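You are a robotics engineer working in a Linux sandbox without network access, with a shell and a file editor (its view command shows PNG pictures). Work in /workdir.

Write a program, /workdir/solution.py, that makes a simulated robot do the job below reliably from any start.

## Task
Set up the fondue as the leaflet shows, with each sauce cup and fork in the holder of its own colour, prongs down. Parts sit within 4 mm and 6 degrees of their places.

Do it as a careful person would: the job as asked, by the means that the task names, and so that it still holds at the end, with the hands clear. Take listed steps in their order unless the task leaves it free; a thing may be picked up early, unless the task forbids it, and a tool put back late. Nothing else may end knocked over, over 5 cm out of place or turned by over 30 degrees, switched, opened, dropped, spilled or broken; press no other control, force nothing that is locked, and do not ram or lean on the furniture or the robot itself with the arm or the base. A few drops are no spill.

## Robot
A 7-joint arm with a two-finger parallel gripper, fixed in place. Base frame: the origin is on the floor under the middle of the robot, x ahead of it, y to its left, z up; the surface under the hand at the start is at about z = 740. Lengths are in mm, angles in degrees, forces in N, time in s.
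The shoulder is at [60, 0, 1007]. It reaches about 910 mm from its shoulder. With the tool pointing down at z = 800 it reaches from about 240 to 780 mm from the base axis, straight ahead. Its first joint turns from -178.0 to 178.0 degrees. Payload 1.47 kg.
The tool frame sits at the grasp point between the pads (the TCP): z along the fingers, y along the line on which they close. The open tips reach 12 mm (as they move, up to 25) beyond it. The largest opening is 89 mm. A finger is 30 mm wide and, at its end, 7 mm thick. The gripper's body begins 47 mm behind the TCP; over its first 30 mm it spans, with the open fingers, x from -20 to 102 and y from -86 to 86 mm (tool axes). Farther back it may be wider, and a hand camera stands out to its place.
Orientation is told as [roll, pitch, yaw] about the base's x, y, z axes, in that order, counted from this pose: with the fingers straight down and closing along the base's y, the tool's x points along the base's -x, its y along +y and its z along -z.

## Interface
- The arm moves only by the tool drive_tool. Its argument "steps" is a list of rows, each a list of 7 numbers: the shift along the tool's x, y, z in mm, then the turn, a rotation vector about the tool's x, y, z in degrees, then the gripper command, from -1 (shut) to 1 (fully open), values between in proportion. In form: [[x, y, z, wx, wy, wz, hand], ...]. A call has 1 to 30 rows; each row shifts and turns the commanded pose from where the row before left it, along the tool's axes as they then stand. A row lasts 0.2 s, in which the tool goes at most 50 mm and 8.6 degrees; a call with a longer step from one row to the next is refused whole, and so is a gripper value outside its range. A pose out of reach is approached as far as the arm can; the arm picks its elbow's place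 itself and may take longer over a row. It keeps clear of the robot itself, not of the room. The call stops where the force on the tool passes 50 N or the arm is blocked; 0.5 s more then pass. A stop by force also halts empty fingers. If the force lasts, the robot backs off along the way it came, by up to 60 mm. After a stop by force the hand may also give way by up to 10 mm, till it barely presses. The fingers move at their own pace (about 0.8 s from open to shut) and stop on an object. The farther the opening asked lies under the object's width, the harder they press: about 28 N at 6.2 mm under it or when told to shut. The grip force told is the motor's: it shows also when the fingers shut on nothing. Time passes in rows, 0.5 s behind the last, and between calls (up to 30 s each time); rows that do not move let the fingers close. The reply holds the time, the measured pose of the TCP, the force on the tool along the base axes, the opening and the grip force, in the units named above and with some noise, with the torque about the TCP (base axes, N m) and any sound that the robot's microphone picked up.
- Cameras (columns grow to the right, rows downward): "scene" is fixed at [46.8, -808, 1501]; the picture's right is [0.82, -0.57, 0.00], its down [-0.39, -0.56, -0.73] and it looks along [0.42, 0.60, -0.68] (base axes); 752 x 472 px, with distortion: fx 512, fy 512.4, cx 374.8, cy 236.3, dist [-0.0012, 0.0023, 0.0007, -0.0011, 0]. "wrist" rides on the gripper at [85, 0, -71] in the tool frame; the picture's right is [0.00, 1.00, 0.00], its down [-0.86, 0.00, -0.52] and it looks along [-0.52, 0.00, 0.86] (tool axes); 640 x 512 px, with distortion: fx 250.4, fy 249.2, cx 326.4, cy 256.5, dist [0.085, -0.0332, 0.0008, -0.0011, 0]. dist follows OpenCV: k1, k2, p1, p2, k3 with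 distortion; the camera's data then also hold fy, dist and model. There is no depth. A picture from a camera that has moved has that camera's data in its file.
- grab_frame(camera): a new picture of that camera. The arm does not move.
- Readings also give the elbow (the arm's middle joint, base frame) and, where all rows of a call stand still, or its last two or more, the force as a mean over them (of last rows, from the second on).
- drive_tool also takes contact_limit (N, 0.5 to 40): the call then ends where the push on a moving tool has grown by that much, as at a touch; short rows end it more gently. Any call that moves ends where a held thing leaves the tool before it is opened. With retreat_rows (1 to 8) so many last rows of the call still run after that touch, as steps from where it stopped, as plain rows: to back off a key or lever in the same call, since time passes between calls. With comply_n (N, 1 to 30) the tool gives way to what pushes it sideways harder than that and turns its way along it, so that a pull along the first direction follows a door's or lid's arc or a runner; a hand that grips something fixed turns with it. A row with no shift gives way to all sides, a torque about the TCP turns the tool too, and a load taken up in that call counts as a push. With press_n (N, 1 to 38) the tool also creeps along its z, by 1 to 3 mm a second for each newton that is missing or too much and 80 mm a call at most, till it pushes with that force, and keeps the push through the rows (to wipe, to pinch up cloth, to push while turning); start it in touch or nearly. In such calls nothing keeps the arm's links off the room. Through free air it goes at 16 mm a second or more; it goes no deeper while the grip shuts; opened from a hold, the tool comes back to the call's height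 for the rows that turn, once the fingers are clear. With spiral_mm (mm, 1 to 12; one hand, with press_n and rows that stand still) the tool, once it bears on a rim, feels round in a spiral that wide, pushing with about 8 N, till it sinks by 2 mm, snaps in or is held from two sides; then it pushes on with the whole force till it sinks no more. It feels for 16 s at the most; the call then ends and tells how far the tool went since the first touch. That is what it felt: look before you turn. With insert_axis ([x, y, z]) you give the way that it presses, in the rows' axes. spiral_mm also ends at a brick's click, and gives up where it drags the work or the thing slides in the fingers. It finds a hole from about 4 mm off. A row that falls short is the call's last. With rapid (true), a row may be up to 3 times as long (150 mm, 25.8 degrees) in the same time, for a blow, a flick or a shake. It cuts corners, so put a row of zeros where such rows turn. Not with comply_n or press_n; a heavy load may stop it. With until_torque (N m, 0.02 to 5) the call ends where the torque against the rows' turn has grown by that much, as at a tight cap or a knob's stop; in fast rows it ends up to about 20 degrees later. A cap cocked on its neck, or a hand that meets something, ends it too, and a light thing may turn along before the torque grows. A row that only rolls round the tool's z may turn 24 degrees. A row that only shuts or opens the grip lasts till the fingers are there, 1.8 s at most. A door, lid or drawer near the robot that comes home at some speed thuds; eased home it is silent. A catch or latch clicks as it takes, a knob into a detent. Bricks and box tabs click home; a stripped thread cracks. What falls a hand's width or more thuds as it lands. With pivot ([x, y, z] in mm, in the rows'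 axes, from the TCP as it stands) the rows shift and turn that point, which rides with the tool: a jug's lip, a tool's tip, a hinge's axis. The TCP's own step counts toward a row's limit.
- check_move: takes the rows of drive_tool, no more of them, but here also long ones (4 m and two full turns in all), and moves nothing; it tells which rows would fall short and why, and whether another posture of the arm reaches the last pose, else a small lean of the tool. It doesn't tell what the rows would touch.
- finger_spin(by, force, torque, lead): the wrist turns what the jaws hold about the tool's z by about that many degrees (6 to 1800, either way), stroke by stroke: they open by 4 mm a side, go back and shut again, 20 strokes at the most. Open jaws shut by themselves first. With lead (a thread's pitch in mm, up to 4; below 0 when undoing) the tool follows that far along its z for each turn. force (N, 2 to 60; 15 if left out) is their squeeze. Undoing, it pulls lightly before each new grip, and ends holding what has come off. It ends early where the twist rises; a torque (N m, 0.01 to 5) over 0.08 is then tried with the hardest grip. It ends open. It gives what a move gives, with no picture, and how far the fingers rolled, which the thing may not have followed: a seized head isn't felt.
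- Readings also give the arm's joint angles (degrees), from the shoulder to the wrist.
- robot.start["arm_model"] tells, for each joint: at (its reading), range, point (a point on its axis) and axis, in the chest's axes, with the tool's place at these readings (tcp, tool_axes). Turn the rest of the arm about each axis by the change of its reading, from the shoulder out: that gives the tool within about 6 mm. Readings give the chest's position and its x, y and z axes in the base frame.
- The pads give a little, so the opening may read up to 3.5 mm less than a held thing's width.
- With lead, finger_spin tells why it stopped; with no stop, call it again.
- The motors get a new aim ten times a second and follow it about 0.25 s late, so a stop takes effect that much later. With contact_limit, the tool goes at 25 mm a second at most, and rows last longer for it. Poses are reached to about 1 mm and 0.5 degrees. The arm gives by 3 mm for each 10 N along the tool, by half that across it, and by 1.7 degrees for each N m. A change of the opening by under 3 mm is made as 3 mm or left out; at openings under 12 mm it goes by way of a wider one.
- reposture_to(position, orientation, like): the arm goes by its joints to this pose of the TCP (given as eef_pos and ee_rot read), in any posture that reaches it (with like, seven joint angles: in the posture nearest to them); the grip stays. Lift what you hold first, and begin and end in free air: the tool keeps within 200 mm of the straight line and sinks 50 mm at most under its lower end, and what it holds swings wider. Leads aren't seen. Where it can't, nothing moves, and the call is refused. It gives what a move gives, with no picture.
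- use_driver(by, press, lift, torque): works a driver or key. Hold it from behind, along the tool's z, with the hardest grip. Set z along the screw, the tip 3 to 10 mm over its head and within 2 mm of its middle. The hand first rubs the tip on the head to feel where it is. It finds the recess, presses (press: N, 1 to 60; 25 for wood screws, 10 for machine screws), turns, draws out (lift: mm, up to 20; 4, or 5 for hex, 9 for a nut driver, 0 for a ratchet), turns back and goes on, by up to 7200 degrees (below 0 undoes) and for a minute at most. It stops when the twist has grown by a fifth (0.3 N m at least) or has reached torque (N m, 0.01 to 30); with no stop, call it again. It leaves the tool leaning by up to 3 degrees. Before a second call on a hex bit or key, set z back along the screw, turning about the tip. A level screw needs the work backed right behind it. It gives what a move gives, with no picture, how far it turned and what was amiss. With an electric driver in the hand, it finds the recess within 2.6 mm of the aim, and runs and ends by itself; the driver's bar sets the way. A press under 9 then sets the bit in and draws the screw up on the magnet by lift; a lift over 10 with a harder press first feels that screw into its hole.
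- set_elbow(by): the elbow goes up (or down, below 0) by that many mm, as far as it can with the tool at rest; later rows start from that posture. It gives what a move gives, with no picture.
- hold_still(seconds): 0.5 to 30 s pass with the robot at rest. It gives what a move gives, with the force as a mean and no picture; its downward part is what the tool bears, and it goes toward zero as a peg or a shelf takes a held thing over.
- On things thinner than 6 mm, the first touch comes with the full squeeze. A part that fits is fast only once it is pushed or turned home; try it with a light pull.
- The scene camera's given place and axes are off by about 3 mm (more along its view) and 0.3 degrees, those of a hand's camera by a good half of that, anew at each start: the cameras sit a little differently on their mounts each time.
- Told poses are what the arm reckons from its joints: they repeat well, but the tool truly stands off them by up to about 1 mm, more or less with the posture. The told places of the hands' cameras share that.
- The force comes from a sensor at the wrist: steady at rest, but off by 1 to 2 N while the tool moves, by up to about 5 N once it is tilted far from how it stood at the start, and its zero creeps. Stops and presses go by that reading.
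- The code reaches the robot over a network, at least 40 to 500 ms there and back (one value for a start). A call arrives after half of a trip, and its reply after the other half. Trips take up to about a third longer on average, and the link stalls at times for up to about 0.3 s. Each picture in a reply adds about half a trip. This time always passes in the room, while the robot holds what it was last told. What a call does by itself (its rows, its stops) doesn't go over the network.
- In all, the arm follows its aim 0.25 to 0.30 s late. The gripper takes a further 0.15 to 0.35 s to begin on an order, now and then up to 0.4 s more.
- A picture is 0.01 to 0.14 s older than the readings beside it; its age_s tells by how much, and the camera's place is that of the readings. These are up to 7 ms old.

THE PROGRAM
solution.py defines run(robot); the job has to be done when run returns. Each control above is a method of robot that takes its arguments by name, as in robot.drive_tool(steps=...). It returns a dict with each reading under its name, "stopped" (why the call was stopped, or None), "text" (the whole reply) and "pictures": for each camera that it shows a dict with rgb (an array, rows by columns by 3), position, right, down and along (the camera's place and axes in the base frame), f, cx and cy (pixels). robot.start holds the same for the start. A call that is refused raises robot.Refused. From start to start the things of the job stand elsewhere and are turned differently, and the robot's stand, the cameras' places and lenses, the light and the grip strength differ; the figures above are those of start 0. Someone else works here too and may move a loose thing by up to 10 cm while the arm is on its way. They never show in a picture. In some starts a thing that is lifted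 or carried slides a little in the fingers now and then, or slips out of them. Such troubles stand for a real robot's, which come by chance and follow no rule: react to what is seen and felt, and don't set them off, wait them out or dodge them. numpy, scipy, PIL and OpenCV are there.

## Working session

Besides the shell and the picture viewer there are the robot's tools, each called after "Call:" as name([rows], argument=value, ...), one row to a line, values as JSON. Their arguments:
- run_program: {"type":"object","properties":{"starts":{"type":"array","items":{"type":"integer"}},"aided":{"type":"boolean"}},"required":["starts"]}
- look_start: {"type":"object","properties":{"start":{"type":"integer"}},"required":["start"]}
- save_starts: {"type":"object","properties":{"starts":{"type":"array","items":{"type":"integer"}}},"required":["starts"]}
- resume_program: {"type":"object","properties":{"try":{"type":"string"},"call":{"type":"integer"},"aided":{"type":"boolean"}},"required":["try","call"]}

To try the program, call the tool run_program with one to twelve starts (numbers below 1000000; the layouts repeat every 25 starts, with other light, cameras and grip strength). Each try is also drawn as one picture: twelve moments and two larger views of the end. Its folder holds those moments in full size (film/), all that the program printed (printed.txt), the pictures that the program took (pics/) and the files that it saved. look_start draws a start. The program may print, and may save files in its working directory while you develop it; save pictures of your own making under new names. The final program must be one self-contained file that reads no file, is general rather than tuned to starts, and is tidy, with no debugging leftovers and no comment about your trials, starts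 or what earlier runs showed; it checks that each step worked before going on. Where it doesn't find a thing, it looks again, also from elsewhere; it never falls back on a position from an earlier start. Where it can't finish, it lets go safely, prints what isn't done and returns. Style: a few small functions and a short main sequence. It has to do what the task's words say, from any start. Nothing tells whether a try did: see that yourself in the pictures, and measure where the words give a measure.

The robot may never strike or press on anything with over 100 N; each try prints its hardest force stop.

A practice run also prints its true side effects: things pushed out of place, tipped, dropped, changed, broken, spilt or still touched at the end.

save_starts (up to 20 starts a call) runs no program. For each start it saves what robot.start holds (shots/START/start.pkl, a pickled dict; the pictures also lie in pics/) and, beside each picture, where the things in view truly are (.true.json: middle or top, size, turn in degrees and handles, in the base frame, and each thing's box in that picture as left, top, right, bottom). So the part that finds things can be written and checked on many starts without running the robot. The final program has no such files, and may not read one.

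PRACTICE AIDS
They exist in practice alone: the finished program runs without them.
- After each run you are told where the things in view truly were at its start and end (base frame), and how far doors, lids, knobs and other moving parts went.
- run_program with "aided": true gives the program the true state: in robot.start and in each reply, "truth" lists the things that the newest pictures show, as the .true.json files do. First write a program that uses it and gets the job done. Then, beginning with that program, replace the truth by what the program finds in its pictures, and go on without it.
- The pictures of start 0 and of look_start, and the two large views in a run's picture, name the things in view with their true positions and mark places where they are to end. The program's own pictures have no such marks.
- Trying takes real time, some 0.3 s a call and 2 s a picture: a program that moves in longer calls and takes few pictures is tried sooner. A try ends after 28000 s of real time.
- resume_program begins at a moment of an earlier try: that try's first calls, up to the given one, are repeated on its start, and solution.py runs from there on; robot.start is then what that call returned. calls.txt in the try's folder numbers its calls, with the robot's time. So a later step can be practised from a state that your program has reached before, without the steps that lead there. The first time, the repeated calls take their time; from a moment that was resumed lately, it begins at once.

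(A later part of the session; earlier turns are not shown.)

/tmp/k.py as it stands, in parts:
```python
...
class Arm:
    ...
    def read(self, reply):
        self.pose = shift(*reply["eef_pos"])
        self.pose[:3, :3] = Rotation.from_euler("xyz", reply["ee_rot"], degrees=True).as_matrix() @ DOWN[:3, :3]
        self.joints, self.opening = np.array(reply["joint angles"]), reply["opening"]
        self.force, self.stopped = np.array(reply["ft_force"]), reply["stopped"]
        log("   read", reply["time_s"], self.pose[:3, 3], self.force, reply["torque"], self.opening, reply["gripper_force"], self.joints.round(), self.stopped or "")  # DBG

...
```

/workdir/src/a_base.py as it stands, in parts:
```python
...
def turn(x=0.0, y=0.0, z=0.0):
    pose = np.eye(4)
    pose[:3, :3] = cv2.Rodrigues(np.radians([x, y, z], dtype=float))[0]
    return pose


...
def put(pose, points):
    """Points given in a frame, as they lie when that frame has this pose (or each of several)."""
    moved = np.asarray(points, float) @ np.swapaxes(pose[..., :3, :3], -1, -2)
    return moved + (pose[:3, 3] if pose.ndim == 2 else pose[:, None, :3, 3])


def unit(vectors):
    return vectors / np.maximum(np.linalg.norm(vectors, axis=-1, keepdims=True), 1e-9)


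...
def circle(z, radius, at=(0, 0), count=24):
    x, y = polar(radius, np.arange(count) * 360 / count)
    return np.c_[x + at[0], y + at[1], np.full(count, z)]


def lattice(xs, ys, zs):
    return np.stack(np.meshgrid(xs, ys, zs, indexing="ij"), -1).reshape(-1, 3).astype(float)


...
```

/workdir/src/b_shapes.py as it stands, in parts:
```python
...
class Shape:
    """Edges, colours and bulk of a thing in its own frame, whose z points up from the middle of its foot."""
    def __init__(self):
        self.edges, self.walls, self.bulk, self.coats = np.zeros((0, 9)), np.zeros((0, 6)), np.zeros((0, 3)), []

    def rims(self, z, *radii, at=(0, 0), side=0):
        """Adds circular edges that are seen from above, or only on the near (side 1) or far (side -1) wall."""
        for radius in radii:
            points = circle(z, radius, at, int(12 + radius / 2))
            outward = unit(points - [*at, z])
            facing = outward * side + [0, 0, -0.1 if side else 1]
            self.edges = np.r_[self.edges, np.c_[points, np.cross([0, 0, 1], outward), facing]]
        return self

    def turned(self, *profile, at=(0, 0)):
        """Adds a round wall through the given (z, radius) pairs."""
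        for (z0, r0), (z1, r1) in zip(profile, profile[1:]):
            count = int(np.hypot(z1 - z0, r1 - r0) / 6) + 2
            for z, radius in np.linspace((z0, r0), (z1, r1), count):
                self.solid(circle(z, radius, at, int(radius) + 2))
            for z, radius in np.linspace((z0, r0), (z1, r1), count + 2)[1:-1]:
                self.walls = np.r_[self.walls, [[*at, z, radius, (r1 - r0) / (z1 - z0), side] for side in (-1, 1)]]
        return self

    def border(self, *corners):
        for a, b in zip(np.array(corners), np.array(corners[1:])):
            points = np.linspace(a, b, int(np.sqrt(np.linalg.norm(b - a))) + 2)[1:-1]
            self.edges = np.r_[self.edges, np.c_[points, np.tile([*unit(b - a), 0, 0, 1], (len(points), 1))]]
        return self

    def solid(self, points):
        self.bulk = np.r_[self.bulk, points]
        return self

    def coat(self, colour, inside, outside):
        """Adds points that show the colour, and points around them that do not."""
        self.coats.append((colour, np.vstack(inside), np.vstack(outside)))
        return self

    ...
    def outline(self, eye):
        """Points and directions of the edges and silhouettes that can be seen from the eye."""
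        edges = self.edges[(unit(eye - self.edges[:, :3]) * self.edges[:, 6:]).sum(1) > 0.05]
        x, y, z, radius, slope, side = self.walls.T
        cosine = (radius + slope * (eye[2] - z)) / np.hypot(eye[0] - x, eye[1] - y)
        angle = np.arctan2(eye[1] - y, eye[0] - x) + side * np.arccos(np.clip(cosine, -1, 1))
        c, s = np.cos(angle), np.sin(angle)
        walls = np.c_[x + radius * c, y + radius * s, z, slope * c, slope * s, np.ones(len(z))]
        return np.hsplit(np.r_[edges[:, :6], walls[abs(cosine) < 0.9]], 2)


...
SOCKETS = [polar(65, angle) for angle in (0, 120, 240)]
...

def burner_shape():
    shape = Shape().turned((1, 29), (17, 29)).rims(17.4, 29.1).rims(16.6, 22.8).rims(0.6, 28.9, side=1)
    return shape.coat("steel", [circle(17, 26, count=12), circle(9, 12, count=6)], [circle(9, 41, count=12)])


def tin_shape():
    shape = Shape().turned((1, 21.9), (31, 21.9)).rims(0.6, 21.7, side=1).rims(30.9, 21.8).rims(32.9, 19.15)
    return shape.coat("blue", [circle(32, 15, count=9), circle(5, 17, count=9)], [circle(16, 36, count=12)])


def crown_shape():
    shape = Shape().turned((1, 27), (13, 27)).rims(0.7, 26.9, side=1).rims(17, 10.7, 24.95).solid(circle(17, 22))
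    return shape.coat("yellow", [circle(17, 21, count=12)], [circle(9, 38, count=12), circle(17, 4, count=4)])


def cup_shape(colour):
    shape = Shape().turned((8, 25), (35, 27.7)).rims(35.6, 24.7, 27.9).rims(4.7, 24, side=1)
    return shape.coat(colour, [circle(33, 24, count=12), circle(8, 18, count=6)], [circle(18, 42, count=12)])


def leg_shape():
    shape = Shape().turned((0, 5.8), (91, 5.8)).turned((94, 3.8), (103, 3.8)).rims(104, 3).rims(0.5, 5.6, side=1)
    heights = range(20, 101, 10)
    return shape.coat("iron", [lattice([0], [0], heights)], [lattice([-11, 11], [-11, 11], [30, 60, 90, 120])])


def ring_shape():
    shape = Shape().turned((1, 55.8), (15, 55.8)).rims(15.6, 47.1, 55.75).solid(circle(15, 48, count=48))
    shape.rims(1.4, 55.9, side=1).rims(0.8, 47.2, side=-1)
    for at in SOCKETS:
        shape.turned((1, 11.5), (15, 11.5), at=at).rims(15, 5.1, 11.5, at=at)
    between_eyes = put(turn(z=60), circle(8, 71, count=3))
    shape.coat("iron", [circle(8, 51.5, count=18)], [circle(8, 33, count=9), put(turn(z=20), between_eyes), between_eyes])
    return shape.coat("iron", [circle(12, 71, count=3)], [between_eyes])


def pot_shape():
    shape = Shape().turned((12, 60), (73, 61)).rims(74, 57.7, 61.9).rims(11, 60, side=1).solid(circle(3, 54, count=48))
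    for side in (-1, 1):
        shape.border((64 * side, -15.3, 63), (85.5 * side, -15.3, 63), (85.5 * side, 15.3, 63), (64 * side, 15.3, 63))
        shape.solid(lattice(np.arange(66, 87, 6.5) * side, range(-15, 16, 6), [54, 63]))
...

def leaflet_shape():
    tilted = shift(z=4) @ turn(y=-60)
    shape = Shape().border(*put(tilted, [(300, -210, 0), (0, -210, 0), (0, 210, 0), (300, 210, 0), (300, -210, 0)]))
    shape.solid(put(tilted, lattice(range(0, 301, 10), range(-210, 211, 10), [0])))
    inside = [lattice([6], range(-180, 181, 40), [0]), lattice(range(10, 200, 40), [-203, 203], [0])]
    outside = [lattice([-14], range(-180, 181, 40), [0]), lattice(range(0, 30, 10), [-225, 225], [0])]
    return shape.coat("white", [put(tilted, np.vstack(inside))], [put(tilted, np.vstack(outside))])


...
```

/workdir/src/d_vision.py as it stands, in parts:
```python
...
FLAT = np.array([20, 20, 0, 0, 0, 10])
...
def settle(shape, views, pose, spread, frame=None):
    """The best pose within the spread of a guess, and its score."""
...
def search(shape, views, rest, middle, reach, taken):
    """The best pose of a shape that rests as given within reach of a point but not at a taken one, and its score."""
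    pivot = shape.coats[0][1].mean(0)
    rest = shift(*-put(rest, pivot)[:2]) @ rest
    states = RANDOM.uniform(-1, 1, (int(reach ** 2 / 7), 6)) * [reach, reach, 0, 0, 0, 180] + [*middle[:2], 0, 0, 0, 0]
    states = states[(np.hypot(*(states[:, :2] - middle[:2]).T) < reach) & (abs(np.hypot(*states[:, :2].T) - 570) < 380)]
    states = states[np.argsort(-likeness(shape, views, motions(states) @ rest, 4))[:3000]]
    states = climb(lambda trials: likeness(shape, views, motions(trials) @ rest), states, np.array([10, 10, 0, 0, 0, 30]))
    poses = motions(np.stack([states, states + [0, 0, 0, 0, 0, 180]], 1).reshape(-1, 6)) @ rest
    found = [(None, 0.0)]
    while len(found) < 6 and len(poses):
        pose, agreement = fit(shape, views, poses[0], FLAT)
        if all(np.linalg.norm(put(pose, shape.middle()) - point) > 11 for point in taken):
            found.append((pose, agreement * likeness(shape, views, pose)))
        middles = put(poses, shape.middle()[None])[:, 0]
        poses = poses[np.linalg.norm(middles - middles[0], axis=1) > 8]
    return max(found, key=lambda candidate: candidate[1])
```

View /workdir/v/a.png

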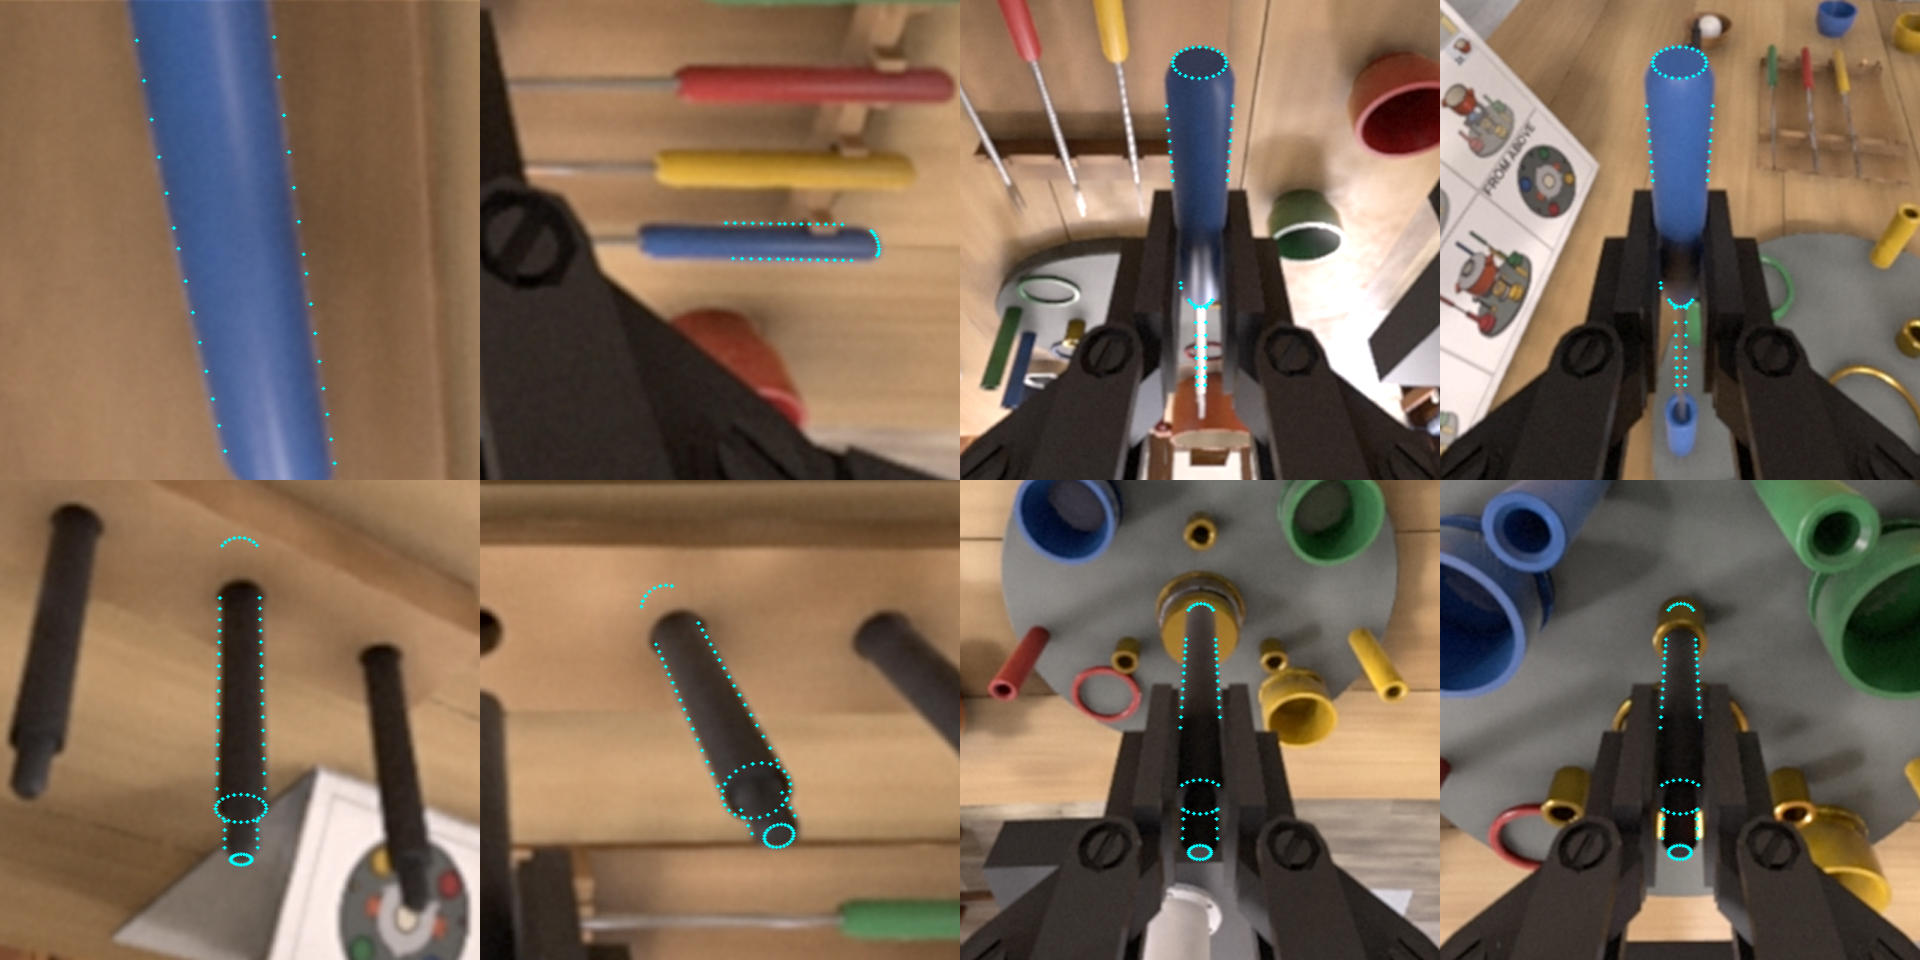

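```bash
cd /workdir && python3 - <<'E'
s=open('src/b_shapes.py').read()
s=s.replace("np.zeros((0, 9)), np.zeros((0, 6))","np.zeros((0, 12)), np.zeros((0, 6))")
a=s.index('    def rims(');b=s.index('    def turned(')
s=s[:a]+'''    def rims(self, z, *radii, at=(0, 0), up=1, out=0):
        """Adds circular edges between a face that looks up (1) or down (-1) and a wall that looks out (1) or in (-1)."""
        for radius in radii:
            points = circle(z, radius, at, int(12 + radius / 2))
            outward = unit(points - [*at, z])
            faces = np.c_[np.tile([0, 0, up], (len(points), 1)), 0.4 * out * outward]
            self.edges = np.r_[self.edges, np.c_[points, np.cross([0, 0, 1], outward), faces]]
        return self

'''+s[b:]
s=s.replace("np.tile([*unit(b - a), 0, 0, 1], (len(points), 1))","np.tile([*unit(b - a), 0, 0, 1, 0, 0, -1], (len(points), 1))")
s=s.replace('''        edges = self.edges[(unit(eye - self.edges[:, :3]) * self.edges[:, 6:]).sum(1) > 0.05]
''','''        facing = (unit(eye - self.edges[:, None, :3]) * self.edges[:, 6:].reshape(-1, 2, 3)).sum(2)
        edges = self.edges[facing.max(1) > 0.06]
''')
a=s.index('def burner_shape');b=s.index('def leaflet_shape')
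s=s[:a]+'''def burner_shape():
    shape = Shape().turned((1, 29), (17, 29)).rims(17.4, 29.1, out=1).rims(16.6, 22.8).rims(0.6, 28.9, up=-1, out=1)
    return shape.coat("steel", [circle(17, 26, count=12), circle(9, 12, count=6)], [circle(9, 41, count=12)])


def tin_shape():
    shape = Shape().turned((1, 21.9), (31, 21.9)).solid(circle(33, 16)).solid(circle(33, 8))
    shape.rims(0.6, 21.7, up=-1, out=1).rims(30.9, 21.8, out=1).rims(32.9, 19.15)
    return shape.coat("blue", [circle(32, 15, count=9), circle(5, 17, count=9)], [circle(16, 36, count=12)])


def crown_shape():
    shape = Shape().turned((1, 27), (13, 27)).solid(circle(17, 22)).solid(circle(17, 14))
    shape.rims(0.7, 26.9, up=-1, out=1).rims(17, 10.7, 24.95)
    return shape.coat("yellow", [circle(17, 21, count=12)], [circle(9, 38, count=12), circle(17, 4, count=4)])


def cup_shape(colour):
    shape = Shape().turned((8, 25), (35, 27.7)).rims(35.6, 27.9, out=1).rims(35.6, 24.7).rims(4.7, 24, up=-1, out=1)
    shape.solid(circle(0, 22))
    return shape.coat(colour, [circle(33, 24, count=12), circle(8, 18, count=6)], [circle(18, 42, count=12)])


def leg_shape():
    shape = Shape().turned((0, 5.7), (91, 5.7)).turned((94, 3.7), (103, 3.7))
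    shape.rims(105, 2.3, out=1).rims(0.4, 5.8, up=-1, out=1)
    return shape.coat("iron", [lattice([0], [0], range(20, 101, 10))], [lattice([-11, 11], [-11, 11], [30, 60, 90, 120])])


def ring_shape():
    shape = Shape().turned((1, 55.8), (15, 55.8)).solid(circle(15, 48, count=48))
    shape.rims(15.6, 47.1, 55.75).rims(1.4, 55.9, up=-1, out=1).rims(0.8, 47.2, up=-1, out=-1)
    for at in SOCKETS:
        shape.turned((1, 11.5), (15, 11.5), at=at).rims(15, 5.1, 11.5, at=at)
    between_eyes = put(turn(z=60), circle(8, 71, count=3))
    shape.coat("iron", [circle(8, 51.5, count=18)], [circle(8, 33, count=9), put(turn(z=20), between_eyes), between_eyes])
    return shape.coat("iron", [circle(12, 71, count=3)], [between_eyes])


def pot_shape():
    shape = Shape().turned((12, 60), (73, 61)).solid(circle(0, 46, count=48))
    shape.rims(74, 61.9, out=1).rims(74, 57.7).rims(11, 60, up=-1, out=1)
    for side in (-1, 1):
        shape.border((64 * side, -15.3, 63), (85.5 * side, -15.3, 63), (85.5 * side, 15.3, 63), (64 * side, 15.3, 63))
        shape.solid(lattice(np.arange(66, 87, 6.5) * side, range(-15, 16, 6), [54, 63]))
    shape.coat("orange", [circle(72, 60, count=18)], [circle(74, 45, count=9), circle(40, 100, count=9)])
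    return shape.coat("orange", [lattice([-80, -68, 68, 80], [-10, 10], [63])], [lattice([-80, 80], [-24, 24], [63])])


def guard_shape():
    shape = Shape().turned((6.7, 64), (20, 27.5), (31, 27.5)).solid(circle(0, 55, count=48))
    shape.rims(6.7, 64.05, out=1).rims(31.1, 24.95)
    return shape.coat("steel", [circle(9, 57, count=12), circle(17, 38, count=6)], [circle(5, 76, count=12)])


def fork_shape(colour):
    shape = Shape().turned((35, 1.8), (133, 1.8)).turned((138, 5.9), (215, 5.9)).solid(lattice([0], [0], range(0, 221, 5)))
    shape.rims(220, 4.4, out=1).rims(135, 4, up=-1, out=1)
    return shape.coat(colour, [lattice([0], [0], range(139, 218, 6))],
                      [lattice([0], [-14, 0, 14], [126, 229]), lattice([0], [-14, 14], [150, 177, 204])])


'''+s[b:]
open('src/b_shapes.py','w').write(s)

s=open('src/d_vision.py').read()
s=s.replace('''    return max(found, key=lambda candidate: candidate[1])
''','''    best = max(found, key=lambda candidate: candidate[1])
    if best[0] is not None:
        found.append(settle(shape, views, best[0], FLAT / 2))
    return max(found, key=lambda candidate: candidate[1])
''')
open('src/d_vision.py','w').write(s)
E
export OMP_NUM_THREADS=1; time python3 t1.py 2 | sed 's/ lea/\n   lea/'
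```

```text
101 slab 0.43 0.72 [-0.81  0.19] 0.0 
   lea 0.61/0.39;[259,19,6] fon 0.34/0.11; gua 0.51/0.14; rin 0.49/0.15; bur 0.57/0.15; tin 0.58; cro 0.47; yel 0.50; blu 0.49; red 0.44; gre 0.41; yel 0.67/0.34; blu 0.64/0.52; red 0.60/0.60; gre 0.55/0.37; leg 0.48/0.48; leg 0.48/0.47; leg 0.47/0.17; bow 0.37;[248,-423,77] t=26
103 slab 0.36 0.70 [0.34 0.28] -0.1 
   lea 0.70/0.70;[274,-81,-3] fon 0.39/0.11; gua 0.66; rin 0.11/0.49 e177; bur 0.58/0.21; tin 0.58; cro 0.57/0.21; yel 0.39; blu 0.53; red 0.39; gre 0.45; yel 0.63/0.49; blu 0.68/0.46; red 0.62/0.62; gre 0.57/0.34; leg 0.51/0.40; leg 0.40/0.39; leg 0.39; bow 0.36/0.15;[254,-408,131] t=25
105 slab 0.44 0.72 [0.58 0.01] 0.5 
   lea 0.65/0.37;[242,-2,5] fon 0.30/0.11; gua 0.59; rin 0.47/0.15; bur 0.59; tin 0.55/0.26; cro 0.60/0.21; yel 0.46; blu 0.51; red 0.46; gre 0.47; yel 0.63/0.44; blu 0.61/0.46; red 0.58/0.38; gre 0.55/0.50; leg 0.47/0.45; leg 0.45/0.44; leg 0.44/0.13; bow 0.22/0.14;[172,-453,123] t=23
106 slab 0.44 0.76 [-0.4   0.91] 0.4 
   lea 0.73/0.35;[203,-26,-1] fon 0.46/0.10; gua 0.64; rin 0.49/0.16; bur 0.61; tin 0.63; cro 0.66/0.21; yel 0.44; blu 0.59; red 0.50; gre 0.47; yel 0.65/0.53; blu 0.65/0.53; red 0.60/0.46; gre 0.59/0.44; leg 0.45/0.41; leg 0.42/0.41; leg 0.41/0.18; bow 0.35/0.18;[252,-411,-148] t=23
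110 slab 0.42 0.70 [ 0.23 -0.95] -0.4 
   lea 0.61/0.59;[275,-49,-4] fon 0.45/0.07; gua 0.53/0.12; rin 0.57/0.13; bur 0.57/0.17; tin 0.58; cro 0.54/0.15; yel 0.32; blu 0.43; red 0.35; gre 0.45; yel 0.58/0.40; blu 0.60/0.38; red 0.55/0.38; gre 0.55/0.43; leg 0.46/0.48; leg 0.50/0.51; leg 0.49/0.10; bow 0.30/0.18;[236,-439,154] t=24
111 slab 0.40 0.76 [0.14 0.92] -0.5 
   lea 0.65/0.64;[271,25,-4] fon 0.49/0.13; gua 0.51/0.12; rin 0.43/0.13; bur 0.67; tin 0.62/0.23; cro 0.54/0.19; yel 0.44; blu 0.47/0.19; red 0.47; gre 0.51; yel 0.65/0.47; blu 0.68/0.49; red 0.64/0.43; gre 0.61/0.54; leg 0.47/0.45; leg 0.46/0.43; leg 0.47; bow 0.26;[190,-461,130] t=23
114 slab 0.42 0.72 [ 0.16 -0.85] 0.1 
   lea 0.70/0.36;[261,-28,3] fon 0.42/0.10; gua 0.59/0.21; rin 0.42/0.14; bur 0.59; tin 0.54/0.30; cro 0.42/0.18; yel 0.36/0.36; blu 0.51; red 0.38; gre 0.46; yel 0.63/0.45; blu 0.64/0.64; red 0.62/0.38; gre 0.59/0.43; leg 0.47/0.46; leg 0.46/0.45; leg 0.44/0.18; bow 0.29/0.20;[136,-491,173] t=24
117 slab 0.29 0.69 [-0.53  0.51] -0.4 
   lea 0.65/0.64;[296,-90,-4] fon 0.49/0.16; gua 0.64; rin 0.49/0.09; bur 0.52/0.17; tin 0.57; cro 0.51/0.18; yel 0.45; blu 0.42; red 0.41; gre 0.37/0.14; yel 0.64/0.46; blu 0.56/0.45; red 0.55/0.33; gre 0.55/0.40; leg 0.48/0.48; leg 0.50/0.42; leg 0.41/0.16; bow 0.28/0.18;[182,-479,61] t=24
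118 slab 0.40 0.76 [-0.01  0.1 ] -0.0 
   lea 0.68/0.68;[270,25,-3] fon 0.53/0.13; gua 0.67; rin 0.53/0.17; bur 0.57; tin 0.66/0.24; cro 0.59; yel 0.48; blu 0.48; red 0.48; gre 0.49; yel 0.63/0.42; blu 0.64/0.40; red 0.61/0.33; gre 0.59/0.41; leg 0.48/0.43; leg 0.44/0.37; leg 0.42/0.13; bow 0.29;[191,-468,151] t=23
119 slab 0.45 0.72 [ 0.04 -0.9 ] 0.2 
   lea 0.59/0.60;[267,8,7] fon 0.43/0.11; gua 0.62/0.16; rin 0.53/0.15; bur 0.54/0.21; tin 0.62/0.20; cro 0.54; yel 0.44/0.43 e3; blu 0.44; red 0.39; gre 0.43/0.13; yel 0.60/0.38; blu 0.61/0.48; red 0.56/0.32; gre 0.59/0.37; leg 0.48/0.43; leg 0.43/0.41; leg 0.44; bow 0.32/0.19;[201,-472,-116] t=24
121 slab 0.42 0.71 [-0.61  0.12] 0.3 
   lea 0.60/0.30;[236,-11,-1] fon 0.45/0.09; gua 0.49/0.14; rin 0.56/0.09; bur 0.50/0.14; tin 0.57/0.24; cro 0.54/0.16; yel 0.35; blu 0.41; red 0.36; gre 0.39; yel 0.60/0.40; blu 0.60/0.57; red 0.55/0.35; gre 0.56/0.46; leg 0.44/0.40; leg 0.40/0.38; leg 0.44/0.18; bow 0.33/0.25;[233,-425,-173] t=24
123 slab 0.41 0.73 [0.17 0.29] 0.1 
   lea 0.67/0.67;[304,-109,-3] fon 0.43/0.20; gua 0.65/0.25; rin 0.40/0.13; bur 0.64/0.21; tin 0.61/0.27; cro 0.56/0.18; yel 0.50/0.13; blu 0.45; red 0.47; gre 0.51; yel 0.70/0.50; blu 0.68/0.44; red 0.61/0.38; gre 0.45/0.62; leg 0.47/0.45; leg 0.47/0.45; leg 0.45/0.18; bow 0.32/0.16;[234,-467,-113] t=25
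real	2m27.762s
user	4m50.047s
sys	0m0.622s
```

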